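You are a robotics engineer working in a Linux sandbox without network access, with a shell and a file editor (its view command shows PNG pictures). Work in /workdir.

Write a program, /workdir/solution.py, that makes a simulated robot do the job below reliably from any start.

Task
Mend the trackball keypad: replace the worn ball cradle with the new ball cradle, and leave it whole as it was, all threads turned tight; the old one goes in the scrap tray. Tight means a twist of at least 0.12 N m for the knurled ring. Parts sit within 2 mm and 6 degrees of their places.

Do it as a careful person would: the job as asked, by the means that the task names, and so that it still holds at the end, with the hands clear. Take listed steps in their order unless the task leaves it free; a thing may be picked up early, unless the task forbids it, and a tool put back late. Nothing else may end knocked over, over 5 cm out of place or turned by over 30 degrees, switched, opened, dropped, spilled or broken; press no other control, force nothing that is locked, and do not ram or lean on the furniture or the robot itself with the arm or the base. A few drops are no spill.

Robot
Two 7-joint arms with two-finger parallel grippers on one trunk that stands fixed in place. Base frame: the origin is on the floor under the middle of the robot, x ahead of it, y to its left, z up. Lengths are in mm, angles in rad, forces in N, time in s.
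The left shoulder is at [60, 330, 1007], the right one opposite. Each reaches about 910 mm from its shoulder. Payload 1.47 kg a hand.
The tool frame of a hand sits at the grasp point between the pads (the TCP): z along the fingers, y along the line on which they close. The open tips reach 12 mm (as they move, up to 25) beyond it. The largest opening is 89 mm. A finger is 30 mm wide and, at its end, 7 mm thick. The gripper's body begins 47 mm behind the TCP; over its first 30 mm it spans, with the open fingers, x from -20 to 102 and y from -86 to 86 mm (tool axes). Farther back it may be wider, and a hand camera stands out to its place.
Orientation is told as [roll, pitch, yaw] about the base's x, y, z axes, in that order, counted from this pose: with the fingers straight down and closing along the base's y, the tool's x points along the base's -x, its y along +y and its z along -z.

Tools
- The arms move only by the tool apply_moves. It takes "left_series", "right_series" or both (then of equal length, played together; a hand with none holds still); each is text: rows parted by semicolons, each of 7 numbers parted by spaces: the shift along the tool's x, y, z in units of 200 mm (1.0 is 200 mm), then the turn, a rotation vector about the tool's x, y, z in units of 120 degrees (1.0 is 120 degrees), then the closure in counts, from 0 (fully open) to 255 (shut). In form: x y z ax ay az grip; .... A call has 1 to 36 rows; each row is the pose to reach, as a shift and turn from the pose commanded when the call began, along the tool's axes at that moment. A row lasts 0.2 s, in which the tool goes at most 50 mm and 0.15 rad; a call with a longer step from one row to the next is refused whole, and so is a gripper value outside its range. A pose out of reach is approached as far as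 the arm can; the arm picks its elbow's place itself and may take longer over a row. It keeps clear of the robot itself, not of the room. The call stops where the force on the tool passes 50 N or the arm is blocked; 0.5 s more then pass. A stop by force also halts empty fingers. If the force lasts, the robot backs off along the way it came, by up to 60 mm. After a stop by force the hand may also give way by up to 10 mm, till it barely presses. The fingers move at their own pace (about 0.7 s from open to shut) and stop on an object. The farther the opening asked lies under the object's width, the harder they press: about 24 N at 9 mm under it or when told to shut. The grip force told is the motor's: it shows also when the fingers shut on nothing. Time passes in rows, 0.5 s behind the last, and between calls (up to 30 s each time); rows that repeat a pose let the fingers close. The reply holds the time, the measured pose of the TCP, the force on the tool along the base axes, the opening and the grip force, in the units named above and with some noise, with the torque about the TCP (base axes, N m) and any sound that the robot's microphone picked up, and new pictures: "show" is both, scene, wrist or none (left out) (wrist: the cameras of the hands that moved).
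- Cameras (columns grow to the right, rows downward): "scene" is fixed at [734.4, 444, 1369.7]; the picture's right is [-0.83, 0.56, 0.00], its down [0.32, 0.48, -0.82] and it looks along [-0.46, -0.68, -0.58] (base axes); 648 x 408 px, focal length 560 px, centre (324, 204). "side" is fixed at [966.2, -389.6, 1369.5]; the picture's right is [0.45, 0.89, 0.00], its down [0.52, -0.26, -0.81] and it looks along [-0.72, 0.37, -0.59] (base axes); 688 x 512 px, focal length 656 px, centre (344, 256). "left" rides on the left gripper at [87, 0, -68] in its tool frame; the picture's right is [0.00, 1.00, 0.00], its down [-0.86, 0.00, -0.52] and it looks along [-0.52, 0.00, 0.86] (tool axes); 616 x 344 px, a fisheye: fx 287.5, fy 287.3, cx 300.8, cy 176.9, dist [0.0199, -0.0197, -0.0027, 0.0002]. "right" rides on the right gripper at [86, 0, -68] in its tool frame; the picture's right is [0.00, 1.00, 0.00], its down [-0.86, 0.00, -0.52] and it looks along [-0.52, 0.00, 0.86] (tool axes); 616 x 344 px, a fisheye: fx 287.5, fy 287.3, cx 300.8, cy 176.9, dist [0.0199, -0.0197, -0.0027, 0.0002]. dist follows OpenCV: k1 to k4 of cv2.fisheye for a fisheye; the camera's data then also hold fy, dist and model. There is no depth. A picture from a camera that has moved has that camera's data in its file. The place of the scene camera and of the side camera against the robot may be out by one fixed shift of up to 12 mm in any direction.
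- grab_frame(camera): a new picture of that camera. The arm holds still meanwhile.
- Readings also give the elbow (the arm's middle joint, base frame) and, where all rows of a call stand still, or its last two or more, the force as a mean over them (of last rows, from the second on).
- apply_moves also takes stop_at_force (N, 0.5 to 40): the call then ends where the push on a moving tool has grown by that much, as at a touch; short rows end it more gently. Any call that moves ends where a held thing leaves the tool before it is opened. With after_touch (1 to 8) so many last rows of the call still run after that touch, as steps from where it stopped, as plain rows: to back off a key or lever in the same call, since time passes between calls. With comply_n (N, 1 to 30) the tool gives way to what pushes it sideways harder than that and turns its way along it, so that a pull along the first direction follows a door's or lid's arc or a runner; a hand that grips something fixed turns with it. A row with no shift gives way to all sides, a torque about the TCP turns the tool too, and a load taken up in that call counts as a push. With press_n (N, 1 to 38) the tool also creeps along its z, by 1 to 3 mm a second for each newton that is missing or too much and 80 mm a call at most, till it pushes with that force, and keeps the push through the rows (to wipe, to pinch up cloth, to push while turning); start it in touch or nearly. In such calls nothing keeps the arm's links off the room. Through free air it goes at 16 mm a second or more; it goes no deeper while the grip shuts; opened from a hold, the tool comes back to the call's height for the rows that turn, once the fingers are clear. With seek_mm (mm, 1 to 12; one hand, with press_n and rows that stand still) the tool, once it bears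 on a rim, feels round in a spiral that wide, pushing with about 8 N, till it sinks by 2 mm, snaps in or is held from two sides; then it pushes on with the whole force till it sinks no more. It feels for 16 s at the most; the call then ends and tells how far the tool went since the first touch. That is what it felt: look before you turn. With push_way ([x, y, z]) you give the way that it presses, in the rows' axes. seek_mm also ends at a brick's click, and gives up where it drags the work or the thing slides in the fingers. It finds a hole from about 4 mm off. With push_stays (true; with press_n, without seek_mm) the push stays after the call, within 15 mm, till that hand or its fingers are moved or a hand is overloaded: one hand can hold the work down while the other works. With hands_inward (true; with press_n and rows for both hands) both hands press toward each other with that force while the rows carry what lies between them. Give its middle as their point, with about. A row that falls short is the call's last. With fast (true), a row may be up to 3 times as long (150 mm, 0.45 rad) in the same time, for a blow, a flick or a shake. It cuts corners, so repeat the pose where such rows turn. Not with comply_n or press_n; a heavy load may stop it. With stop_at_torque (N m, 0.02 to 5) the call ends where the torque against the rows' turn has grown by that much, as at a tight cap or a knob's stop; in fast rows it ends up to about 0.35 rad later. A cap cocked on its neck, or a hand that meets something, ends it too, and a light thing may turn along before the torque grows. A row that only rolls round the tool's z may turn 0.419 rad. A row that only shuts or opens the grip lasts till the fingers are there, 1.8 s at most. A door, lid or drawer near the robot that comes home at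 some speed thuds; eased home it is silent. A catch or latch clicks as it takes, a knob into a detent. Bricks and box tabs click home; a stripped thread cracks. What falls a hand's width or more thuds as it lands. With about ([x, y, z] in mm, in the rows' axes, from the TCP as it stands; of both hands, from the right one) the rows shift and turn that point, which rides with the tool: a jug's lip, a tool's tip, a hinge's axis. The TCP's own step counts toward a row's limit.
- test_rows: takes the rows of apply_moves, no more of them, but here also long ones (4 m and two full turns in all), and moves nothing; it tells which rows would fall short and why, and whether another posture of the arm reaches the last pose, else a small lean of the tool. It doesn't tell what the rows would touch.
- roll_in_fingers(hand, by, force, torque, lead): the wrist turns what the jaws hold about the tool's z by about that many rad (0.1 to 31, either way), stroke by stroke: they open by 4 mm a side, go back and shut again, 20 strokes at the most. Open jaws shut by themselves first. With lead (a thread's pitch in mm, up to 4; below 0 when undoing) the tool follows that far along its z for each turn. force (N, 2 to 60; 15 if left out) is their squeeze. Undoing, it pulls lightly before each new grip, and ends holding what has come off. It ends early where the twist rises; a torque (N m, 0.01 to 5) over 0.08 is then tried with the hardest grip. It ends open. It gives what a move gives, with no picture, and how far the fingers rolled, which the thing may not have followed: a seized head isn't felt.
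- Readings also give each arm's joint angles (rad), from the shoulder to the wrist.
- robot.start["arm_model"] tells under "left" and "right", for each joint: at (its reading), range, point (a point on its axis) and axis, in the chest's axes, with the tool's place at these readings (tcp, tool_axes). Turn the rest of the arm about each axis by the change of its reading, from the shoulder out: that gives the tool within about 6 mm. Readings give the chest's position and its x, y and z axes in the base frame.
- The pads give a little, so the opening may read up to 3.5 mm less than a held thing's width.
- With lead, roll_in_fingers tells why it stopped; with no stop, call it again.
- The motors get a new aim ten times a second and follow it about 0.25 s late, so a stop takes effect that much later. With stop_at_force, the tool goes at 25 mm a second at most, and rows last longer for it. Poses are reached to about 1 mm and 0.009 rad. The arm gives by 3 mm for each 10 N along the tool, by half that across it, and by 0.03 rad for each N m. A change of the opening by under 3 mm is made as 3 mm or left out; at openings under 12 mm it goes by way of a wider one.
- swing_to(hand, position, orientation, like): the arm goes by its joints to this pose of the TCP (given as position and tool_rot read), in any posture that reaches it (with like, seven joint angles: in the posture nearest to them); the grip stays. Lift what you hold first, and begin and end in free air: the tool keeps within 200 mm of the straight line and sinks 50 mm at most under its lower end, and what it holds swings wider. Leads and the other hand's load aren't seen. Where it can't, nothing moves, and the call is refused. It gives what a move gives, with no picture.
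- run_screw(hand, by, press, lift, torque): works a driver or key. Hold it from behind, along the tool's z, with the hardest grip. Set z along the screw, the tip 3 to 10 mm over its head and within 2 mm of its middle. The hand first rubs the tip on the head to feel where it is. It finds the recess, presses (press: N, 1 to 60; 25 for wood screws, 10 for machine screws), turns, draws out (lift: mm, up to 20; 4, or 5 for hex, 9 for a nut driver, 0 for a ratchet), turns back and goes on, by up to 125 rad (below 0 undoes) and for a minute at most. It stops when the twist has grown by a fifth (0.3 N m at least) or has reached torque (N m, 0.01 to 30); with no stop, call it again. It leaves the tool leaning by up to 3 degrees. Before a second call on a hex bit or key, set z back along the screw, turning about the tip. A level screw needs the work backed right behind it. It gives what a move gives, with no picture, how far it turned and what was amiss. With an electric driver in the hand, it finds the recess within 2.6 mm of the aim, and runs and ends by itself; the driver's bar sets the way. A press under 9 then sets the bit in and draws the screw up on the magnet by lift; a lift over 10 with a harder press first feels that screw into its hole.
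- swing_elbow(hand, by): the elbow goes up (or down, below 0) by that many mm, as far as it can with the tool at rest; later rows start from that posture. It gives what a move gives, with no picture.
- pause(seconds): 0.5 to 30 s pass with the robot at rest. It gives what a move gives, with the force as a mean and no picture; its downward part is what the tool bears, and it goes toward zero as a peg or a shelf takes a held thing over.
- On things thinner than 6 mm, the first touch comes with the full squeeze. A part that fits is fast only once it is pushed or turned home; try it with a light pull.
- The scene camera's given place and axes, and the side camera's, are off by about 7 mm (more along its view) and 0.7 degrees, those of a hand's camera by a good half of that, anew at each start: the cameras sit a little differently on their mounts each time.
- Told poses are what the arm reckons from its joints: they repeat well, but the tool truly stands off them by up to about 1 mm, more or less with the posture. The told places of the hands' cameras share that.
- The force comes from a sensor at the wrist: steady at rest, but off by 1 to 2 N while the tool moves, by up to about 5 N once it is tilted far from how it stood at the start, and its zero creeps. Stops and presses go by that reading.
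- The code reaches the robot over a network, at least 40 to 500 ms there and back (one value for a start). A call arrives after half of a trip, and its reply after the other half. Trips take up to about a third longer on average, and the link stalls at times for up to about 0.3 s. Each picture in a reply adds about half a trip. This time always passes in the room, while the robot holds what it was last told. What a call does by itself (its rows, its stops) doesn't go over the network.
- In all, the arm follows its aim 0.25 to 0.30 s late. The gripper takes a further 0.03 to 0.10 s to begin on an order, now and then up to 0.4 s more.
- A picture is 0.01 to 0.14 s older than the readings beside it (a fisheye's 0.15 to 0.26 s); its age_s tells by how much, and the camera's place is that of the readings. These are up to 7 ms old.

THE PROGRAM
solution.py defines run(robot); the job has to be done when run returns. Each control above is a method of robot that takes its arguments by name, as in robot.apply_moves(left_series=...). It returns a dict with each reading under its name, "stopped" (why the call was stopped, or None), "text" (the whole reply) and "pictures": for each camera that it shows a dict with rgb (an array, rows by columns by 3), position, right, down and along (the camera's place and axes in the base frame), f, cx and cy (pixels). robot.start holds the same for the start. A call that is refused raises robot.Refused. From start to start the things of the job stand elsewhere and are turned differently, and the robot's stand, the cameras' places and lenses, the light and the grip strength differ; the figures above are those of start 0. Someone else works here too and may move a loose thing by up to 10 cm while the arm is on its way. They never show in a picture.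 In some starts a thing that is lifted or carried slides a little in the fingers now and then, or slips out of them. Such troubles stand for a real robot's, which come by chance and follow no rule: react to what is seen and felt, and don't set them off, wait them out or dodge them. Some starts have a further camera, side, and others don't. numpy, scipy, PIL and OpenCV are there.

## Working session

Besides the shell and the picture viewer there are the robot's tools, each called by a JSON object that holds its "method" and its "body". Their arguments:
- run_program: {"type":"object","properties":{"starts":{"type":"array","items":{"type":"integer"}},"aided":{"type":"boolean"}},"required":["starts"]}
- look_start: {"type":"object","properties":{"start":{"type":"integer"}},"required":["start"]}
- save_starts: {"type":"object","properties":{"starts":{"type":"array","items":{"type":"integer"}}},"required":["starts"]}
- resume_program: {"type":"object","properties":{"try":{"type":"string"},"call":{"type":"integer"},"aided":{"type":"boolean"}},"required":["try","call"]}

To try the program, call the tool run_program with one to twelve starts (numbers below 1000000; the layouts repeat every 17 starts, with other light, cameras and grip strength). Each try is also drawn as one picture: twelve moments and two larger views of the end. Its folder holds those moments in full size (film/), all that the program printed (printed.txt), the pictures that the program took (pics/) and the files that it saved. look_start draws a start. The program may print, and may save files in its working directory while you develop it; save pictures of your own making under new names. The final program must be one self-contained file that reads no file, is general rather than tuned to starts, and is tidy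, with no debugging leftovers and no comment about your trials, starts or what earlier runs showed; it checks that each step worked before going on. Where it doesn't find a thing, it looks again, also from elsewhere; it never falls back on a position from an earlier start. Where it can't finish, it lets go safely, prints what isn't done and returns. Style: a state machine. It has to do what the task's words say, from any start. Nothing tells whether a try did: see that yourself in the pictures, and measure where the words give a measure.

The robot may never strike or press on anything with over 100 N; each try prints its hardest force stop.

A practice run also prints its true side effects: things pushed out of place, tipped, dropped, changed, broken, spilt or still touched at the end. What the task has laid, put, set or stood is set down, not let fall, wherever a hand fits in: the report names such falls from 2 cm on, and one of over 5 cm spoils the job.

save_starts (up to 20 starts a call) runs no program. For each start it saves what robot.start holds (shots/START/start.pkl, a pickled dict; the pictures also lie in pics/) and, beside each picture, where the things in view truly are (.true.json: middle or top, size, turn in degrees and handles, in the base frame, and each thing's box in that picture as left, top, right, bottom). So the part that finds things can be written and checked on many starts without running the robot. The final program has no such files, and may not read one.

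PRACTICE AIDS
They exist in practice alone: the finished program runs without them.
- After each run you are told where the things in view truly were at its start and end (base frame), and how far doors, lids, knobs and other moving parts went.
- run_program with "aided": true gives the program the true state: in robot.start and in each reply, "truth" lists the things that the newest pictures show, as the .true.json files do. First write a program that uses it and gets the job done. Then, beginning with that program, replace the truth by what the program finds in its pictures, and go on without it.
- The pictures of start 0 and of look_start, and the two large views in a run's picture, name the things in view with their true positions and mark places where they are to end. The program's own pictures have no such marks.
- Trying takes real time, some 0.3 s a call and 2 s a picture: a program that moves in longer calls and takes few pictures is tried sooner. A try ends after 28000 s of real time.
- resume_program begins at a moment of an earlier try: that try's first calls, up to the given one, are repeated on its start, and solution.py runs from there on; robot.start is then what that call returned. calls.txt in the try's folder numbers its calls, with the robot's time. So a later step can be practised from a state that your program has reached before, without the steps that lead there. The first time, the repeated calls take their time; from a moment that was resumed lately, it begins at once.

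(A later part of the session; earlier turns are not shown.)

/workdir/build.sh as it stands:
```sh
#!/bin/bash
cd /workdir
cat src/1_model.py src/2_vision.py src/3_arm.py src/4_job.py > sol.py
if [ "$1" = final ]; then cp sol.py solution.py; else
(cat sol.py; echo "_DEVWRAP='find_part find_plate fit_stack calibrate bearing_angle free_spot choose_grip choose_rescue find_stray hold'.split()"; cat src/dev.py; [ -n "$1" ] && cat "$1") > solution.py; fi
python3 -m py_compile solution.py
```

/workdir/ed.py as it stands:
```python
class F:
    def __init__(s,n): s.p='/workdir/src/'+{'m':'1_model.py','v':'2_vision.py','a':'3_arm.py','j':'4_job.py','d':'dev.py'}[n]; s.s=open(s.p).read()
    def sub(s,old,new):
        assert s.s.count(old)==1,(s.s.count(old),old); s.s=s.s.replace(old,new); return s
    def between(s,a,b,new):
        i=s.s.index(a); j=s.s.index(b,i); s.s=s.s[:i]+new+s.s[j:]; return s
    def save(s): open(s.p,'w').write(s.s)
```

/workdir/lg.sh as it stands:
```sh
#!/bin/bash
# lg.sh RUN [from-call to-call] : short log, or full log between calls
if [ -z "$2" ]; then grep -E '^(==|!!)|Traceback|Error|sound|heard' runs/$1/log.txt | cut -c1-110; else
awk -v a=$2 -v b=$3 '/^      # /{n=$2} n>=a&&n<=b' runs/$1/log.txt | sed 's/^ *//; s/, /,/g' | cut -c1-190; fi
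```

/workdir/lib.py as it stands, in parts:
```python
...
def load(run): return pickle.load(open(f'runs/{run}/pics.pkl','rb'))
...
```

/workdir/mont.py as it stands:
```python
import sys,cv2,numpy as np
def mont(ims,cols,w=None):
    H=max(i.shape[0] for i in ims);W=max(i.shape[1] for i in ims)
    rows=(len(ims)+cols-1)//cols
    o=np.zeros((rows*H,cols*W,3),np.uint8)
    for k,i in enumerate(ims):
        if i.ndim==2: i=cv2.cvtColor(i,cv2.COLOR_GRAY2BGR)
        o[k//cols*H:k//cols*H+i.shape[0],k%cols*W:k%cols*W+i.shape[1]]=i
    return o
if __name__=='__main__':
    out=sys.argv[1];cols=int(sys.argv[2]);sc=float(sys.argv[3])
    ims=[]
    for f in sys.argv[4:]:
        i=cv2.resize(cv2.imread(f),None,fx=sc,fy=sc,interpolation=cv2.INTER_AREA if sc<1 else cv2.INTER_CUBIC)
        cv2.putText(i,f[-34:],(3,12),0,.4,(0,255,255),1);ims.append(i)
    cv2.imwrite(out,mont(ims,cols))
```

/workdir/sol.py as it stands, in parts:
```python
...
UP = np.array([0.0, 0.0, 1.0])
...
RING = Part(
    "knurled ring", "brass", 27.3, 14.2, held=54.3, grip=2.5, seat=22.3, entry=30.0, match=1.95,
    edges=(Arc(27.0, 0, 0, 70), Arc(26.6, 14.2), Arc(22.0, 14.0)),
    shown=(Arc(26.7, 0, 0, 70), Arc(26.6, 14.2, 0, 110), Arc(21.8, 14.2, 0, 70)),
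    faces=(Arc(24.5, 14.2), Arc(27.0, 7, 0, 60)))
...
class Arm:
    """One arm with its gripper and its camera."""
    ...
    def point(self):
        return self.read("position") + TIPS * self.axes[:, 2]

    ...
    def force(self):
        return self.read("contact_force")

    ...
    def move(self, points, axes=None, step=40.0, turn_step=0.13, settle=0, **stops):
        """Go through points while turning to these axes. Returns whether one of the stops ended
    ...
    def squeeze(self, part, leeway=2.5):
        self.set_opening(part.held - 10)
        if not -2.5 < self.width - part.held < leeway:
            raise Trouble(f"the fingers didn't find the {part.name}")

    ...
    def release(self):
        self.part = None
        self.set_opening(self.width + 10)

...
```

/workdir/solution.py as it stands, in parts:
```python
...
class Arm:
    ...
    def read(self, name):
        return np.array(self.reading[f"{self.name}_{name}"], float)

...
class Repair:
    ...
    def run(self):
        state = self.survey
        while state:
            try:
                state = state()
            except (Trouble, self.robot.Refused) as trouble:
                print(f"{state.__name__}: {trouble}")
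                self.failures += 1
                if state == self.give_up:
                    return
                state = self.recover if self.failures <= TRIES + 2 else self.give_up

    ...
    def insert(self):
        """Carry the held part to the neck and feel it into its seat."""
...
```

```bash
cd /workdir && a=$(grep -m1 -oP '== insert knurled ring.*call \K\d+' runs/032_start64/log.txt); ./lg.sh 032_start64 $((a)) $((a+22)) | sed 's/ J \[[^]]*\]//; s/Tz [-0-9.]* //; s/stopped in row/STOP/' | cut -c1-110
```

```text
# 290 r [696.0,-120.5,829.5] [0.0,-0.002,0.068] F [-0.4,0.1,-0.4] w 54.1  
== insert knurled ring right call 290 t 541.9
TRUE knurled ring [697.0,-120.0,849.0] 104.0 0
# 291 r [696.0,-120.3,867.3] [0.0,-0.002,0.068] F [-0.6,0.0,-0.4] w 54.1  
TRUE knurled ring [570.0,-120.0,874.0] 108.0 0
# 292 r [569.1,-120.2,892.5] [0.002,-0.002,0.141] F [-0.6,0.0,-0.4] w 54.1  
pic 44
INHAND knurled ring [0.28,-0.22,0.0] tilt 0.2 
TRUE knurled ring [570.0,-119.0,858.0] 109.0 0
# 295 r [569.5,-119.7,879.5] [0.002,0.0,0.141] F [-0.4,-0.1,-0.1] w 54.1  
TRUE knurled ring [570.0,-119.0,859.0] 109.0 0
# 296 r [569.5,-119.8,879.7] [0.002,0.0,0.141] F [-0.5,-0.1,-0.1] w 54.1  
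TRUE knurled ring [570.0,-119.0,834.0] 109.0 0
# 297 r [569.6,-119.7,854.9] [0.002,0.0,0.141] F [-0.4,0.1,-0.2] w 54.1  
TRUE ball cradle [570.0,-119.0,830.0] 150.0 0
TRUE ball collar [569.0,-119.0,838.0] -89.0 0
TRUE knurled ring [570.0,-120.0,829.0] 109.0 0
# 298 r [569.2,-120.2,850.1] [0.002,0.002,0.142] F [-1.8,-0.5,-0.4] w 54.1 STOP 8: F 
TRUE knurled ring [570.0,-119.0,832.0] 109.0 0
# 299 r [569.6,-119.8,852.8] [0.002,-0.002,0.141] F [-0.3,-0.2,-0.8] w 54.1  
TRUE ball collar [570.0,-120.0,838.0] -89.0 0
TRUE knurled ring [570.0,-120.0,831.0] 109.0 0
# 300 r [569.5,-120.9,852.5] [0.002,0.0,0.141] F [-0.4,0.0,-0.2] w 54.1  
TRUE trackball keypad [580.0,-60.0,814.0] -88.0 0
TRUE ball cradle [570.0,-121.0,830.0] 150.0 0
TRUE tracking ball [570.0,-121.0,844.0] -89.0 1
TRUE knurled ring [570.0,-120.0,829.0] 109.0 0
# 301 r [569.4,-120.5,849.9] [0.002,0.0,0.141] F [-0.4,0.1,1.0] w 54.1 STOP 6: F 
TRUE knurled ring [570.0,-120.0,832.0] 109.0 0
# 302 r [569.1,-120.6,852.6] [0.002,0.0,0.141] F [-0.5,-0.1,-0.2] w 54.1  
TRUE knurled ring [570.0,-120.0,831.0] 109.0 0
# 303 r [569.1,-120.5,852.4] [0.002,0.0,0.141] F [-0.7,-0.2,-0.3] w 54.1  
TRUE knurled ring [570.0,-120.0,829.0] 109.0 0
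# 304 r [569.7,-120.2,849.9] [0.002,0.0,0.141] F [-0.6,0.0,1.0] w 54.1 STOP 6: F 
TRUE knurled ring [570.0,-120.0,832.0] 109.0 0
# 305 r [569.5,-120.7,852.4] [0.002,0.0,0.141] F [-0.5,0.1,-0.2] w 54.1  
TRUE trackball keypad [580.0,-59.0,814.0] -88.0 0
TRUE ball cradle [570.0,-119.0,830.0] 151.0 0
TRUE tracking ball [570.0,-119.0,844.0] -88.0 1
TRUE ball collar [570.0,-119.0,838.0] -89.0 0
TRUE knurled ring [570.0,-119.0,831.0] 109.0 0
# 306 r [570.0,-119.6,852.1] [0.002,0.0,0.141] F [-0.4,-0.1,-0.3] w 54.1  
TRUE knurled ring [570.0,-119.0,829.0] 109.0 0
# 307 r [570.1,-119.3,850.2] [0.002,0.0,0.141] F [-0.7,0.1,0.9] w 54.1 STOP 6: F 
TRUE knurled ring [570.0,-119.0,831.0] 109.0 0
# 308 r [569.2,-119.9,852.1] [0.002,0.0,0.141] F [-0.4,0.0,-0.2] w 54.1  
TRUE trackball keypad [580.0,-60.0,814.0] -89.0 0
TRUE ball cradle [570.0,-121.0,830.0] 152.0 0
TRUE tracking ball [570.0,-121.0,844.0] -89.0 2
TRUE ball collar [570.0,-121.0,838.0] -89.0 0
TRUE knurled ring [570.0,-121.0,831.0] 109.0 1
# 309 r [569.5,-121.0,852.2] [0.002,0.0,0.141] F [-0.5,0.1,-0.3] w 54.1  
TRUE knurled ring [570.0,-120.0,829.0] 109.0 1
# 310 r [569.4,-120.7,850.6] [0.002,0.0,0.141] F [-0.6,0.1,0.6] w 54.1 STOP 5: F 
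TRUE knurled ring [570.0,-120.0,831.0] 109.0 1
# 311 r [569.3,-121.0,852.5] [0.002,0.0,0.141] F [-0.3,0.3,-0.2] w 54.1  
TRUE ball collar [570.0,-120.0,838.0] -89.0 0
TRUE knurled ring [569.0,-120.0,831.0] 109.0 1
# 312 r [568.8,-119.8,852.6] [0.002,0.0,0.141] F [-0.3,-1.0,0.0] w 54.1  
TRUE trackball keypad [580.0,-59.0,814.0] -89.0 0
TRUE ball cradle [570.0,-119.0,830.0] 150.0 0
TRUE tracking ball [570.0,-119.0,844.0] -90.0 2
TRUE ball collar [569.0,-119.0,838.0] -90.0 0
TRUE knurled ring [569.0,-119.0,829.0] 109.0 1
```

```bash
cd /workdir && cat > /tmp/e5.py <<'E'
from ed import F
f=F('j')
f.sub("""            except (Trouble, self.robot.Refused) as trouble:
""","""            except (Trouble, self.robot.Refused, ValueError, cv2.error) as trouble:
""")
f.save()
import glob
for p in sorted(glob.glob('src/[123]_*.py')):
    s=open(p).read().strip('\n')+'\n\n\n'; open(p,'w').write(s)
E
python3 -c "import sys; sys.path.insert(0,'.'); exec(open('/tmp/e5.py').read())" && ./build.sh final && cp -r src src_final1 && cp solution.py solution_final1.py && grep -n -B3 -A1 '^# -----.*' solution.py | sed -n 1,40p | cut -c1-80; grep -n '#' solution.py | grep -v '# ---' | cut -c1-150
```

```text
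16-UP = np.array([0.0, 0.0, 1.0])
17-
18-
19:# ---------------------------------------------------------------------------
20-# What the things look like
21:# ---------------------------------------------------------------------------
22-
--
158-    return (NECK_FOOT,) + raised(stack[-1].shown, stack[-1].seat)
159-
160-
161:# --------------------------------------------------------------------------
162-# Seeing
163:# --------------------------------------------------------------------------
164-
--
467-    return mount, foot, np.abs(result.fun[:-6]).max()
468-
469-
470:# --------------------------------------------------------------------------
471-# Moving
472:# --------------------------------------------------------------------------
473-
--
702-        return steady
703-
704-
705:# --------------------------------------------------------------------------
706-# The job
707:# --------------------------------------------------------------------------
708-
20:# What the things look like
23:# An arc of a circle round a part's axis (or of a ball's outline). It spans `start` to `stop`
24:# degrees on either side of the direction toward the camera.
27:# held: opening read while it is gripped. grip: height of the fingertips over its foot.
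28:# seat: height of its foot over the bench when fitted. entry: how far over that it can first catch.
29:# edges: its outline when it lies free. shown: what stays visible of that on the keypad.
30:# faces: where it shows its colour. match: the least score at which it is recognised when it lies anyhow.
55:# How the parts look from below. The cradles and the ball show the same outline either way up.
62:BEARING_RADIUS, BEARING_HEIGHT = 13.0, 11.0     # the three ruby bearings in a cradle
63:RING_TIGHT = 18.0                               # height of the ring's foot when screwed home
65:TIGHT_TWIST, AIM_TWIST = 0.16, 0.19             # N m: least accepted, and aimed at
67:# The threaded neck that carries the stack: its place on the keypad and its outline.
74:# A flat rectangular thing: half its length and width, the height of its rim and of its floor.
80:KEYS = ((-92.0, 4.0), (-41.0, 41.0), 28.0)      # their span along and across the keypad, their top
82:BENCH_GUESS = 800.0                             # rough bench height; the true one is felt
83:WOOD = np.float32([0.63, 0.52, 0.40])           # pictures are balanced to give the bench this colour
85:# Hue (degrees), saturation and value in a balanced picture, each as (from, to).
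162:# Seeing
222:            mask = 1 - self.mask("green") if colour == "dark" else 1.0      # green in shadow is dull too
471:# Moving
475:TIPS = 23.0                 # poses are those of the point between the fingertips, so far past the TCP
478:PAD = 15.0                  # half a finger's width
480:GIVE = 0.15                 # mm that the hand gives for each newton across it
482:SWING = (0.25, 1.55)        # how far the hand may turn inward from the line shoulder - hand
483:ELBOW_UP = [-0.45, -0.6, 0.0, 2.1, 0.0, 1.6, -2.85]     # joints of a parked arm, from which all of SWING is free
484:FEEL = 0.7                  # mm a row where a touch is expected
517:        self.aim, self.aim_axes = self.point, self.axes     # the commanded pose, which rows start from
522:    # Readings
562:    # Reach
580:    # Motion
660:    # Pictures
698:        # If it hasn't slid, its height in the hand is known, and the rest can be had more exactly.
706:# The job
711:TRIES = 12                  # for each step
713:# Heights over the bench
714:CARRY = 42.0                # of a carried part's foot, at the least
715:TRAVEL = 76.0               # of empty fingertips
719:# A honeycomb of offsets from the aim, some of which are tried when a part catches on a rim
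723:# Leans of the hand as it takes and as it sets down a part that is to be turned onto its next face
727:MAP = grid((600, 0), 700, MAP_STEP)[:, 80:-90]      # the places on the map of the bare bench
739:        # What is known of the bench
742:        self.plates = {}                                # plate: (x, y, yaw)
743:        self.loose = {}                                 # part: where its foot was last known
744:        self.strays = {}                                # part: round where it has got away
745:        self.neck = None                                # the neck's axis, at the bench's height
746:        self.stack = [WORN_CRADLE, BALL, COLLAR, RING]  # what is on the neck
748:        # The carry under way
750:        self.hand_over = False                          # whether it's set aside for the other arm
751:        self.tried_yaws = []                            # at which the fingers haven't got at the part
765:    # States
862:            arm.mount[0] -= 0.7 * arm.foot_in_hand[1]       # the part truly is midway between the fingers
892:            if left < deepest - 0.3:        # the rim's chamfer draws the part toward the seat's middle
1020:    # What is known of the bench
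1121:        cost += 2 * np.maximum(min(depths) - MAP[..., 0], 0)        # toward the bench's edge
1135:    # Choosing arms and grips
1221:    # Looking
1371:    # Handling
1491:    # Turning the ring
```

{"method": "run_program", "body": {"starts": [200,201,202,203,204,205,206,207,208]}}

```text
start 200: the program ran to its end; ended at 585 s after 363 calls; force stops 0; side effects: none; picture: runs/033_start200/film.png
truly, at the start (base frame, mm): trackball keypad middle [580.0, -59.0, 814.0], turned -89.0 degrees; ball cradle middle [603.0, -215.0, 808.0], turned -175.0 degrees; tracking ball middle [570.0, -120.0, 844.0], turned -89.0 degrees; ball collar middle [570.0, -120.0, 838.0], turned -89.0 degrees; knurled ring middle [570.0, -120.0, 825.0], turned -89.0 degrees; scrap tray inside top [585.0, 105.0, 804.0], turned -90.0 degrees; scrap tray middle [585.0, 105.0, 809.0], turned -90.0 degrees; electric screwdriver middle [645.0, 207.0, 808.0], turned -10.0 degrees; dummy spring middle [585.0, -445.0, 814.0], turned -90.0 degrees; parts dish middle [680.0, -245.0, 809.0], turned -90.0 degrees; giant switch housing middle [585.0, -525.0, 812.0], turned -87.0 degrees; water jug middle [650.0, 390.0, 884.0], turned 90.0 degrees
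truly, at the end (base frame, mm): trackball keypad middle [580.0, -60.0, 814.0], turned -89.0 degrees; ball cradle middle [569.0, -119.0, 830.0], turned 151.0 degrees; tracking ball middle [569.0, -119.0, 844.0], turned -89.0 degrees; ball collar middle [569.0, -120.0, 838.0], turned -89.0 degrees; knurled ring middle [569.0, -120.0, 825.0], turned 44.0 degrees; worn ball cradle middle [586.0, 106.0, 812.0], turned -97.0 degrees; scrap tray inside top [585.0, 105.0, 804.0], turned -90.0 degrees; dummy spring middle [585.0, -445.0, 814.0], turned -90.0 degrees; giant switch housing middle [585.0, -525.0, 812.0], turned -87.0 degrees; water jug middle [650.0, 390.0, 884.0], turned 90.0 degrees
truly, parts that move: switch opener lever turns from 60 (shut) to 0 (open) degrees: 60 at the start, 60 to 60 on the way, 60 at the end
set_down: the knurled ring slipped out of the fingers
The ring is tight at 0.21 N m.
The keypad is mended, and the worn cradle is in the scrap tray.

start 201: the program ran to its end; ended at 546 s after 321 calls; force stops 0; side effects: none; picture: runs/033_start201/film.png
truly, at the start (base frame, mm): trackball keypad middle [696.0, 68.0, 814.0], turned -88.0 degrees; ball cradle middle [599.0, -18.0, 808.0], turned -90.0 degrees; tracking ball middle [686.0, 8.0, 844.0], turned -88.0 degrees; ball collar middle [686.0, 8.0, 838.0], turned -88.0 degrees; knurled ring middle [686.0, 8.0, 825.0], turned -88.0 degrees; scrap tray inside top [585.0, 205.0, 804.0], turned -90.0 degrees; scrap tray middle [585.0, 205.0, 809.0], turned -90.0 degrees; electric screwdriver middle [645.0, 307.0, 808.0], turned -10.0 degrees; water jug middle [650.0, 490.0, 884.0], turned 90.0 degrees; dummy spring middle [585.0, -345.0, 814.0], turned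 -90.0 degrees; parts dish middle [680.0, -145.0, 809.0], turned -90.0 degrees
truly, at the end (base frame, mm): trackball keypad middle [683.0, 66.0, 814.0], turned -74.0 degrees; ball cradle middle [599.0, -18.0, 808.0], turned -90.0 degrees; tracking ball middle [688.0, 6.0, 844.0], turned -74.0 degrees; ball collar middle [688.0, 5.0, 838.0], turned -74.0 degrees; knurled ring middle [688.0, 5.0, 829.0], turned 114.0 degrees; scrap tray inside top [585.0, 205.0, 804.0], turned -90.0 degrees; giant switch housing middle [585.0, -425.0, 812.0], turned -87.0 degrees; water jug middle [650.0, 490.0, 884.0], turned 90.0 degrees; dummy spring middle [585.0, -345.0, 814.0], turned -90.0 degrees
truly, parts that move: switch opener lever turns from 60 (shut) to 0 (open) degrees: 60 at the start, 60 to 60 on the way, 60 at the end
unscrew: the knurled ring slipped out of the fingers
unscrew: the ring doesn't come loose
unscrew: the ring doesn't come loose
unscrew: the ring doesn't come loose
unscrew: the ring doesn't come loose
unscrew: the ring doesn't come loose
unscrew: the ring doesn't come loose
unscrew: the ring doesn't come loose
unscrew: the ring doesn't come loose
unscrew: the ring doesn't come loose
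unscrew: the ring doesn't come loose
unscrew: the ring doesn't come loose
Not done: the knurled ring to a free spot on the bench.
Not done: the ball collar to a free spot on the bench.
Not done: the tracking ball to parts dish.
Not done: the worn ball cradle to scrap tray.
Not done: the new ball cradle to the keypad's neck.
Not done: the tracking ball to the keypad's neck.
Not done: the ball collar to the keypad's neck.
Not done: the knurled ring to the keypad's neck.
Not done: tightening the ring.

start 202: the program ran to its end; ended at 697 s after 447 calls; force stops 0; side effects: none; picture: runs/033_start202/film.png
truly, at the start (base frame, mm): trackball keypad middle [677.0, 95.0, 814.0], turned -81.0 degrees; ball cradle middle [601.0, -138.0, 808.0], turned -58.0 degrees; tracking ball middle [675.0, 34.0, 844.0], turned -81.0 degrees; ball collar middle [675.0, 34.0, 838.0], turned -81.0 degrees; knurled ring middle [675.0, 34.0, 825.0], turned -81.0 degrees; scrap tray inside top [585.0, 255.0, 804.0], turned -90.0 degrees; scrap tray middle [585.0, 255.0, 809.0], turned -90.0 degrees; electric screwdriver middle [645.0, 357.0, 808.0], turned -10.0 degrees; dummy spring middle [585.0, -295.0, 814.0], turned -90.0 degrees; parts dish middle [680.0, -95.0, 809.0], turned -90.0 degrees; water jug middle [650.0, 540.0, 884.0], turned 90.0 degrees; giant switch housing middle [585.0, -375.0, 812.0], turned -87.0 degrees
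truly, at the end (base frame, mm): trackball keypad middle [677.0, 94.0, 814.0], turned -81.0 degrees; ball cradle middle [674.0, 33.0, 830.0], turned -82.0 degrees; tracking ball middle [674.0, 33.0, 844.0], turned -87.0 degrees; ball collar middle [674.0, 33.0, 838.0], turned -81.0 degrees; knurled ring middle [674.0, 33.0, 825.0], turned 31.0 degrees; worn ball cradle middle [586.0, 256.0, 812.0], turned -64.0 degrees; scrap tray inside top [585.0, 255.0, 804.0], turned -90.0 degrees; water jug middle [650.0, 540.0, 884.0], turned 90.0 degrees; giant switch housing middle [585.0, -375.0, 812.0], turned -87.0 degrees; dummy spring middle [585.0, -295.0, 814.0], turned -90.0 degrees
truly, parts that move: switch opener lever turns from 60 (shut) to 0 (open) degrees: 60 at the start, 60 to 60 on the way, 60 at the end
The ring is tight at 0.22 N m.
The keypad is mended, and the worn cradle is in the scrap tray.

start 203: the program ran to its end; ended at 551 s after 342 calls; force stops 0; side effects: none; picture: runs/033_start203/film.png
truly, at the start (base frame, mm): trackball keypad middle [495.0, -31.0, 814.0], turned -95.0 degrees; ball cradle middle [443.0, -173.0, 808.0], turned -43.0 degrees; tracking ball middle [478.0, -90.0, 844.0], turned -95.0 degrees; ball collar middle [478.0, -90.0, 838.0], turned -95.0 degrees; knurled ring middle [478.0, -90.0, 825.0], turned -95.0 degrees; scrap tray inside top [485.0, 155.0, 804.0], turned -90.0 degrees; scrap tray middle [485.0, 155.0, 809.0], turned -90.0 degrees; electric screwdriver middle [545.0, 257.0, 808.0], turned -10.0 degrees; parts dish middle [580.0, -195.0, 809.0], turned -90.0 degrees; dummy spring middle [485.0, -395.0, 814.0], turned -90.0 degrees; water jug middle [550.0, 440.0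, 884.0], turned 90.0 degrees; switch opener lever middle [751.0, -40.0, 1016.0], turned to 60.0 degrees (shut 60.0, open 0.0); giant switch housing middle [485.0, -475.0, 812.0], turned -87.0 degrees
truly, at the end (base frame, mm): trackball keypad middle [494.0, -32.0, 814.0], turned -95.0 degrees; ball cradle middle [477.0, -91.0, 830.0], turned -96.0 degrees; tracking ball middle [477.0, -91.0, 844.0], turned -96.0 degrees; ball collar middle [477.0, -90.0, 838.0], turned -95.0 degrees; knurled ring middle [477.0, -91.0, 825.0], turned 32.0 degrees; worn ball cradle middle [483.0, 156.0, 812.0], turned -110.0 degrees; scrap tray inside top [485.0, 155.0, 804.0], turned -90.0 degrees; water jug middle [550.0, 440.0, 884.0], turned 90.0 degrees; giant switch housing middle [485.0, -475.0, 812.0], turned -87.0 degrees; dummy spring middle [485.0, -395.0, 814.0], turned -90.0 degrees; lamp plinth middle [540.0, -590.0, 810.0], turned -90.0 degrees; light module middle [585.0, -481.0, 819.0], turned -90.0 degrees; contact leaf middle [585.0, -431.0, 819.0], turned -90.0 degrees; slotted holder middle [585.0, -455.0, 806.0], turned -90.0 degrees; electric screwdriver middle [545.0, 257.0, 808.0], turned -10.0 degrees
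truly, parts that move: switch opener lever turns from 60 (shut) to 0 (open) degrees: 60 at the start, 60 to 60 on the way, 60 at the end
The ring is tight at 0.20 N m.
The keypad is mended, and the worn cradle is in the scrap tray.

start 204: the program ran to its end; ended at 600 s after 339 calls; force stops 0; side effects: none; picture: runs/033_start204/film.png
truly, at the start (base frame, mm): trackball keypad middle [493.0, -129.0, 814.0], turned -102.0 degrees; ball cradle middle [619.0, -103.0, 808.0], turned -157.0 degrees; tracking ball middle [468.0, -185.0, 844.0], turned -102.0 degrees; ball collar middle [468.0, -185.0, 838.0], turned -102.0 degrees; knurled ring middle [468.0, -185.0, 825.0], turned -102.0 degrees; scrap tray inside top [485.0, 55.0, 804.0], turned -90.0 degrees; scrap tray middle [485.0, 55.0, 809.0], turned -90.0 degrees; electric screwdriver middle [545.0, 157.0, 808.0], turned -10.0 degrees; parts dish middle [580.0, -295.0, 809.0], turned -90.0 degrees; water jug middle [550.0, 340.0, 884.0], turned 90.0 degrees; switch opener lever middle [751.0, -140.0, 1016.0], turned to 60.0 degrees (shut 60.0, open 0.0); dummy spring middle [485.0, -495.0, 814.0], turned -90.0 degrees; contact leaf middle [585.0, -531.0, 819.0], turned -90.0 degrees; giant switch housing middle [485.0, -575.0, 812.0], turned -87.0 degrees
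truly, at the end (base frame, mm): trackball keypad middle [492.0, -129.0, 814.0], turned -103.0 degrees; ball cradle middle [467.0, -185.0, 830.0], turned 137.0 degrees; tracking ball middle [467.0, -185.0, 844.0], turned -103.0 degrees; ball collar middle [467.0, -185.0, 838.0], turned -101.0 degrees; knurled ring middle [467.0, -185.0, 825.0], turned -50.0 degrees; worn ball cradle middle [488.0, 55.0, 812.0], turned -106.0 degrees; scrap tray inside top [485.0, 55.0, 804.0], turned -90.0 degrees; dummy spring middle [485.0, -495.0, 814.0], turned -90.0 degrees; giant switch housing middle [485.0, -575.0, 812.0], turned -87.0 degrees; water jug middle [550.0, 340.0, 884.0], turned 90.0 degrees; contact leaf middle [585.0, -531.0, 819.0], turned -90.0 degrees; light module middle [585.0, -581.0, 819.0], turned -90.0 degrees; slotted holder middle [585.0, -555.0, 806.0], turned -90.0 degrees; lamp plinth middle [540.0, -690.0, 810.0], turned -90.0 degrees
truly, parts that move: switch opener lever turns from 60 (shut) to 0 (open) degrees: 60 at the start, 60 to 60 on the way, 60 at the end
The ring is tight at 0.22 N m.
The keypad is mended, and the worn cradle is in the scrap tray.

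start 205: the program ran to its end; ended at 594 s after 344 calls; force stops 0; side effects: none; picture: runs/033_start205/film.png
truly, at the start (base frame, mm): trackball keypad middle [585.0, -13.0, 814.0], turned -74.0 degrees; ball cradle middle [450.0, -310.0, 808.0], turned 62.0 degrees; tracking ball middle [590.0, -74.0, 844.0], turned -74.0 degrees; ball collar middle [590.0, -74.0, 838.0], turned -74.0 degrees; knurled ring middle [590.0, -74.0, 825.0], turned -74.0 degrees; scrap tray inside top [444.0, 30.0, 804.0], turned 88.0 degrees; scrap tray middle [444.0, 30.0, 809.0], turned 88.0 degrees; electric screwdriver middle [545.0, 257.0, 808.0], turned -10.0 degrees; dummy spring middle [485.0, -395.0, 814.0], turned -90.0 degrees; parts dish middle [580.0, -195.0, 809.0], turned -90.0 degrees; switch opener lever middle [751.0, -40.0, 1016.0], turned to 60.0 degrees (shut 60.0, open 0.0); giant switch housing middle [485.0, -475.0, 812.0], turned -87.0 degrees; contact leaf middle [585.0, -431.0, 819.0], turned -90.0 degrees; slotted holder middle [585.0, -455.0, 806.0], turned -90.0 degrees; light module middle [585.0, -481.0, 819.0], turned -90.0 degrees; water jug middle [550.0, 440.0, 884.0], turned 90.0 degrees
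truly, at the end (base frame, mm): trackball keypad middle [585.0, -13.0, 814.0], turned -74.0 degrees; ball cradle middle [590.0, -74.0, 830.0], turned 45.0 degrees; tracking ball middle [590.0, -74.0, 844.0], turned -74.0 degrees; ball collar middle [590.0, -74.0, 838.0], turned -71.0 degrees; knurled ring middle [590.0, -74.0, 825.0], turned 52.0 degrees; worn ball cradle middle [446.0, 30.0, 812.0], turned -85.0 degrees; scrap tray inside top [444.0, 30.0, 804.0], turned 88.0 degrees; water jug middle [550.0, 440.0, 884.0], turned 90.0 degrees; giant switch housing middle [485.0, -475.0, 812.0], turned -87.0 degrees; dummy spring middle [485.0, -395.0, 814.0], turned -90.0 degrees; lamp plinth middle [540.0, -590.0, 810.0], turned -90.0 degrees; light module middle [585.0, -481.0, 819.0], turned -90.0 degrees; contact leaf middle [585.0, -431.0, 819.0], turned -90.0 degrees; slotted holder middle [585.0, -455.0, 806.0], turned -90.0 degrees; electric screwdriver middle [545.0, 257.0, 808.0], turned -10.0 degrees
truly, parts that move: switch opener lever turns from 60 (shut) to 0 (open) degrees: 60 at the start, 60 to 60 on the way, 60 at the end
The ring is tight at 0.22 N m.
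The keypad is mended, and the worn cradle is in the scrap tray.

start 206: the program ran to its end; ended at 543 s after 342 calls; force stops 0; side effects: none; picture: runs/033_start206/film.png
truly, at the start (base frame, mm): trackball keypad middle [515.0, 32.0, 814.0], turned -107.0 degrees; ball cradle middle [415.0, -167.0, 808.0], turned 87.0 degrees; tracking ball middle [486.0, -22.0, 844.0], turned -107.0 degrees; ball collar middle [486.0, -22.0, 838.0], turned -107.0 degrees; knurled ring middle [486.0, -22.0, 825.0], turned -107.0 degrees; scrap tray inside top [435.0, 205.0, 804.0], turned -90.0 degrees; parts dish middle [530.0, -145.0, 809.0], turned -90.0 degrees; scrap tray middle [435.0, 205.0, 809.0], turned -90.0 degrees; dummy spring middle [435.0, -345.0, 814.0], turned -90.0 degrees; switch opener lever middle [701.0, 10.0, 1016.0], turned to 60.0 degrees (shut 60.0, open 0.0); electric screwdriver middle [495.0, 307.0, 808.0], turned -10.0 degrees; contact leaf middle [535.0, -381.0, 819.0], turned -90.0 degrees; giant switch housing middle [435.0, -425.0, 812.0], turned -87.0 degrees; keyboard switch middle [670.0, -209.0, 812.0], turned -84.0 degrees; slotted holder middle [535.0, -405.0, 806.0], turned -90.0 degrees; keyboard switch middle [671.0, -244.0, 812.0], turned -89.0 degrees
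truly, at the end (base frame, mm): trackball keypad middle [514.0, 32.0, 814.0], turned -107.0 degrees; ball cradle middle [484.0, -22.0, 830.0], turned 132.0 degrees; tracking ball middle [484.0, -22.0, 844.0], turned -113.0 degrees; ball collar middle [484.0, -22.0, 838.0], turned -108.0 degrees; knurled ring middle [484.0, -22.0, 825.0], turned 93.0 degrees; worn ball cradle middle [436.0, 205.0, 812.0], turned -128.0 degrees; scrap tray inside top [435.0, 205.0, 804.0], turned -90.0 degrees; water jug middle [500.0, 490.0, 884.0], turned 90.0 degrees; giant switch housing middle [435.0, -425.0, 812.0], turned -87.0 degrees; dummy spring middle [435.0, -345.0, 814.0], turned -90.0 degrees; lamp plinth middle [490.0, -540.0, 810.0], turned -90.0 degrees; light module middle [535.0, -431.0, 819.0], turned -90.0 degrees; contact leaf middle [535.0, -381.0, 819.0], turned -90.0 degrees; electric screwdriver middle [495.0, 307.0, 808.0], turned -10.0 degrees; slotted holder middle [535.0, -405.0, 806.0], turned -90.0 degrees; scrap tray middle [435.0, 205.0, 809.0], turned -90.0 degrees
truly, parts that move: switch opener lever turns from 60 (shut) to 0 (open) degrees: 60 at the start, 60 to 60 on the way, 60 at the end
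The ring is tight at 0.21 N m.
The keypad is mended, and the worn cradle is in the scrap tray.

start 207: the program ran to its end; ended at 716 s after 496 calls; force stops 0; side effects: none; picture: runs/033_start207/film.png
truly, at the start (base frame, mm): trackball keypad middle [643.0, -25.0, 814.0], turned -91.0 degrees; ball cradle middle [683.0, -288.0, 808.0], turned 39.0 degrees; tracking ball middle [630.0, -85.0, 844.0], turned -91.0 degrees; ball collar middle [630.0, -85.0, 838.0], turned -91.0 degrees; knurled ring middle [630.0, -85.0, 825.0], turned -91.0 degrees; scrap tray inside top [585.0, 155.0, 804.0], turned -90.0 degrees; scrap tray middle [585.0, 155.0, 809.0], turned -90.0 degrees; electric screwdriver middle [645.0, 257.0, 808.0], turned -10.0 degrees; dummy spring middle [585.0, -395.0, 814.0], turned -90.0 degrees; parts dish middle [680.0, -195.0, 809.0], turned -90.0 degrees
truly, at the end (base frame, mm): trackball keypad middle [644.0, -25.0, 814.0], turned -91.0 degrees; ball cradle middle [631.0, -85.0, 830.0], turned 28.0 degrees; tracking ball middle [631.0, -85.0, 844.0], turned -92.0 degrees; ball collar middle [631.0, -85.0, 838.0], turned -96.0 degrees; knurled ring middle [631.0, -85.0, 825.0], turned 111.0 degrees; worn ball cradle middle [586.0, 155.0, 812.0], turned -101.0 degrees; scrap tray inside top [585.0, 155.0, 804.0], turned -90.0 degrees; giant switch housing middle [585.0, -475.0, 812.0], turned -87.0 degrees; dummy spring middle [585.0, -395.0, 814.0], turned -90.0 degrees; water jug middle [650.0, 440.0, 884.0], turned 90.0 degrees
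truly, parts that move: switch opener lever turns from 60 (shut) to 0 (open) degrees: 60 at the start, 60 to 60 on the way, 60 at the end
fetch: the ball collar isn't where it was seen
fetch: the ball collar isn't where it was seen
The ring is tight at 0.21 N m.
The keypad is mended, and the worn cradle is in the scrap tray.

start 208: the program ran to its end; ended at 670 s after 364 calls; force stops 0; side effects: none; picture: runs/033_start208/film.png
truly, at the start (base frame, mm): trackball keypad middle [603.0, -53.0, 814.0], turned -85.0 degrees; ball cradle middle [503.0, -145.0, 808.0], turned 13.0 degrees; tracking ball middle [597.0, -114.0, 844.0], turned -85.0 degrees; ball collar middle [597.0, -114.0, 838.0], turned -85.0 degrees; knurled ring middle [597.0, -114.0, 825.0], turned -85.0 degrees; scrap tray inside top [535.0, 105.0, 804.0], turned -90.0 degrees; scrap tray middle [535.0, 105.0, 809.0], turned -90.0 degrees; parts dish middle [630.0, -245.0, 809.0], turned -90.0 degrees; dummy spring middle [535.0, -445.0, 814.0], turned -90.0 degrees; electric screwdriver middle [595.0, 207.0, 808.0], turned -10.0 degrees; switch opener lever middle [801.0, -90.0, 1016.0], turned to 60.0 degrees (shut 60.0, open 0.0); water jug middle [600.0, 390.0, 884.0], turned 90.0 degrees; giant switch housing middle [535.0, -525.0, 812.0], turned -87.0 degrees; contact leaf middle [635.0, -481.0, 819.0], turned -90.0 degrees
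truly, at the end (base frame, mm): trackball keypad middle [603.0, -54.0, 814.0], turned -85.0 degrees; ball cradle middle [596.0, -115.0, 830.0], turned 35.0 degrees; tracking ball middle [596.0, -115.0, 844.0], turned -85.0 degrees; ball collar middle [596.0, -114.0, 838.0], turned -85.0 degrees; knurled ring middle [596.0, -115.0, 825.0], turned -26.0 degrees; worn ball cradle middle [537.0, 105.0, 812.0], turned -100.0 degrees; scrap tray inside top [535.0, 105.0, 804.0], turned -90.0 degrees; dummy spring middle [535.0, -445.0, 814.0], turned -90.0 degrees; giant switch housing middle [535.0, -525.0, 812.0], turned -87.0 degrees; water jug middle [600.0, 390.0, 884.0], turned 90.0 degrees; contact leaf middle [635.0, -481.0, 819.0], turned -90.0 degrees; light module middle [635.0, -531.0, 819.0], turned -90.0 degrees
truly, parts that move: switch opener lever turns from 60 (shut) to 0 (open) degrees: 60 at the start, 60 to 60 on the way, 60 at the end
insert: the knurled ring has slid in the fingers
The ring is tight at 0.20 N m.
The keypad is mended, and the worn cradle is in the scrap tray.
```

```bash
cd /workdir; ls runs/033_start201 runs/033_start201/pics | head -70; sed -n 140,175p runs/033_start201/calls.txt | cut -c1-200
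```

```text
runs/033_start201:
calls.txt
film
film.png
pics
printed.txt
solution.py

runs/033_start201/pics:
000_left.json
000_left.png
000_right.json
000_right.png
000_scene.json
000_scene.png
000_side.json
000_side.png
009_right.json
009_right.png
012_right.json
012_right.png
016_right.json
016_right.png
022_left.json
022_left.png
027_right.json
027_right.png
031_right.json
031_right.png
034_right.json
034_right.png
038_right.json
038_right.png
041_right.json
041_right.png
050_right.json
050_right.png
054_right.json
054_right.png
058_right.json
058_right.png
061_right.json
061_right.png
065_right.json
065_right.png
069_right.json
069_right.png
072_right.json
072_right.png
076_right.json
076_right.png
080_right.json
080_right.png
083_right.json
083_right.png
200_right.json
200_right.png
203_right.json
203_right.png
207_right.json
207_right.png
210_right.json
210_right.png
213_right.json
213_right.png
224_right.json
224_right.png
227_right.json
227_right.png
238_right.json
140 235.0 s apply_moves
141 236.4 s apply_moves
142 238.4 s apply_moves
143 239.8 s apply_moves
144 241.8 s apply_moves
145 243.2 s apply_moves
146 245.3 s apply_moves
147 246.7 s apply_moves
148 248.7 s apply_moves
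149 250.1 s apply_moves
150 252.1 s apply_moves
151 253.5 s apply_moves
152 255.5 s apply_moves
153 256.9 s apply_moves
154 258.9 s apply_moves
155 260.5 s apply_moves
156 262.4 s apply_moves
157 263.8 s apply_moves
158 265.9 s apply_moves
159 267.3 s apply_moves
160 269.3 s apply_moves
161 271.3 s apply_moves
162 272.8 s apply_moves
163 274.2 s apply_moves
164 277.2 s apply_moves
165 278.5 s pause
166 278.8 s grab_frame
167 280.9 s apply_moves
168 282.2 s pause
169 282.4 s grab_frame
170 284.7 s apply_moves
171 285.9 s pause
172 286.2 s grab_frame
173 289.0 s apply_moves
174 290.3 s pause
175 290.5 s grab_frame
```

View /workdir/runs/033_start201/film.png

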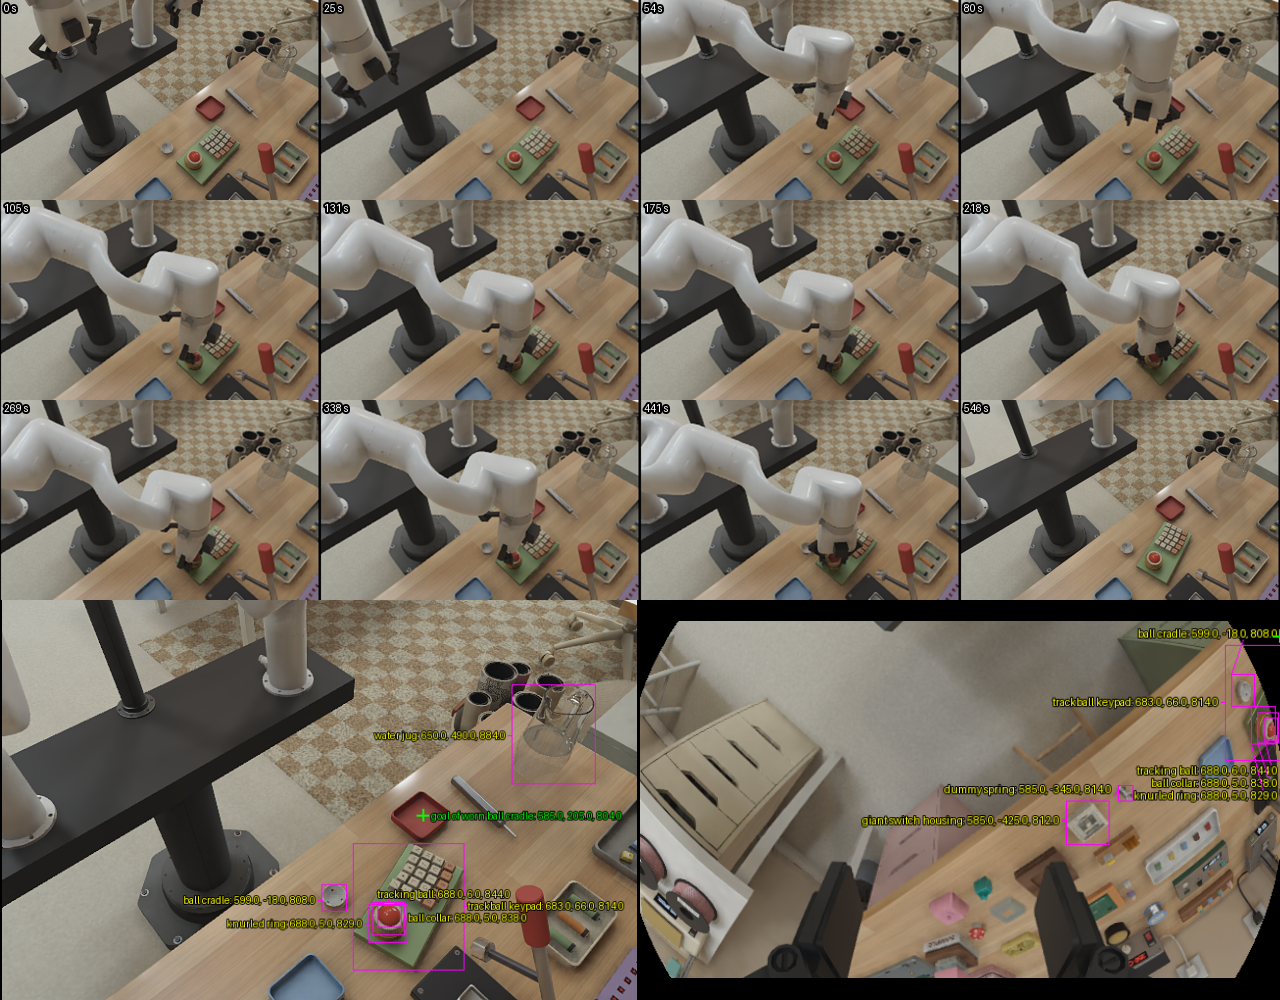

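```bash
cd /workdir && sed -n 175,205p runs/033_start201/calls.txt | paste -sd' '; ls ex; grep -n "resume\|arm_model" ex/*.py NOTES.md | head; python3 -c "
import pickle,glob
s=pickle.load(open(sorted(glob.glob('shots/*/start.pkl'))[0],'rb')); print(s['arm_model']['right']['point'][0], s['arm_model']['left']['point'][0], s['chest position'])"
python3 - <<'E'
import cv2,json,glob,numpy as np
from mont import mont
fs=[f for f in sorted(glob.glob('runs/033_start201/pics/*_right.png')) if 83<=int(f.split('/')[-1][:3])<=227]
print([f[-13:] for f in fs])
cv2.imwrite('v/a.png',mont([cv2.resize(cv2.imread(f)[20:300,160:440],None,fx=1.5,fy=1.5,interpolation=cv2.INTER_CUBIC) for f in fs[:6]],3))
E
```

```text
175 290.5 s grab_frame 176 292.4 s apply_moves 177 293.7 s pause 178 293.9 s grab_frame 179 295.7 s apply_moves 180 299.1 s apply_moves 181 301.3 s apply_moves 182 302.7 s apply_moves 183 304.2 s apply_moves 184 305.6 s apply_moves 185 307.2 s apply_moves 186 309.5 s apply_moves 187 310.8 s pause 188 311.1 s grab_frame 189 313.0 s apply_moves 190 314.2 s pause 191 314.5 s grab_frame 192 316.9 s apply_moves 193 320.3 s apply_moves 194 322.5 s apply_moves 195 323.9 s apply_moves 196 325.2 s apply_moves 197 326.6 s apply_moves 198 328.2 s apply_moves 199 330.8 s apply_moves 200 332.1 s pause 201 332.3 s grab_frame 202 334.1 s apply_moves 203 335.3 s pause 204 335.6 s grab_frame 205 337.5 s apply_moves
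breakaway.py
drop.py
drop2.py
drop3.py
e1.py
e2.py
e3.py
e4.py
e5.py
e6.py
e7.py
flip.py
lag.py
lib.py
post.py
shift.py
stop1.py
ex/lib.py:21:            s.pics.append(dict(p,cam=c,tag=tag,state={k:v for k,v in s.st.items() if k not in('pictures','text','arm_model')}))
[60.0, -330.0, 0.0] [60.0, 330.0, 0.0] [-0.1, 0.1, 1007.1]
['083_right.png', '200_right.png', '203_right.png', '207_right.png', '210_right.png', '213_right.png', '224_right.png', '227_right.png']
```

View /workdir/v/a.png

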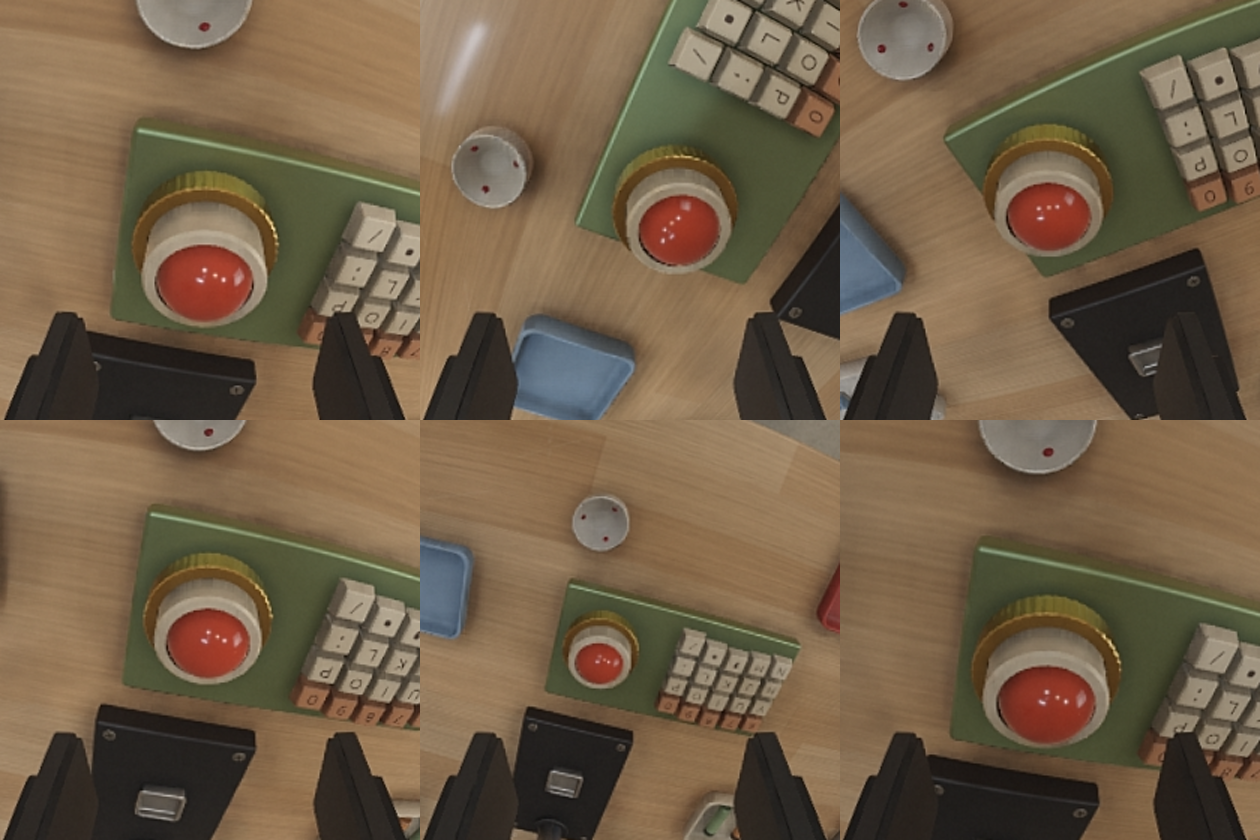

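```bash
cd /workdir && cat > ex/jam.py <<'E'


class _R:
    def __init__(s,r):
        s.r=r; s.Refused=r.Refused; s.start=dict(r.start)
        s.start.setdefault('chest position',[0,0,1007.1]); s.start.setdefault('arm_model',{'right':{'point':[[60,-330,0]]},'left':{'point':[[60,330,0]]}})
    def __getattr__(s,n): return getattr(s.r,n)
def show(arm,tag):
    T={x['name']:x for x in arm.reading.get('truth') or []}
    print(tag,arm.point.round(1),'yaw %.2f'%arm.read('tool_rot')[2],'F',arm.force,'T',arm.read('wrist_torque'),'w',arm.width,*[(T[n]['centre'],T[n]['yaw'],T[n]['tilt']) for n in ('knurled ring','trackball keypad') if n in T],(arm.reading.get('stopped') or '')[:40])
def run(robot):
    arm=Arm(_R(robot),'right'); show(arm,'start')
    robot.grab_frame(camera='right')
    arm.squeeze(RING); show(arm,'squeezed')
    a0=arm.aim_axes
    for k in range(1,5):
        arm.move(arm.aim,Rotation.from_euler('z',0.02*k).as_matrix()@a0); show(arm,'undo')
    arm.release(); show(arm,'open'); arm.squeeze(RING); show(arm,'squeezed')
    for k in range(4):
        arm.move(arm.aim+1*UP); show(arm,'pull')
        if arm.force[2]<-6: break
    arm.release(); show(arm,'open')
E
cat sol.py ex/jam.py > solution.py
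```

```text
(no output)
```

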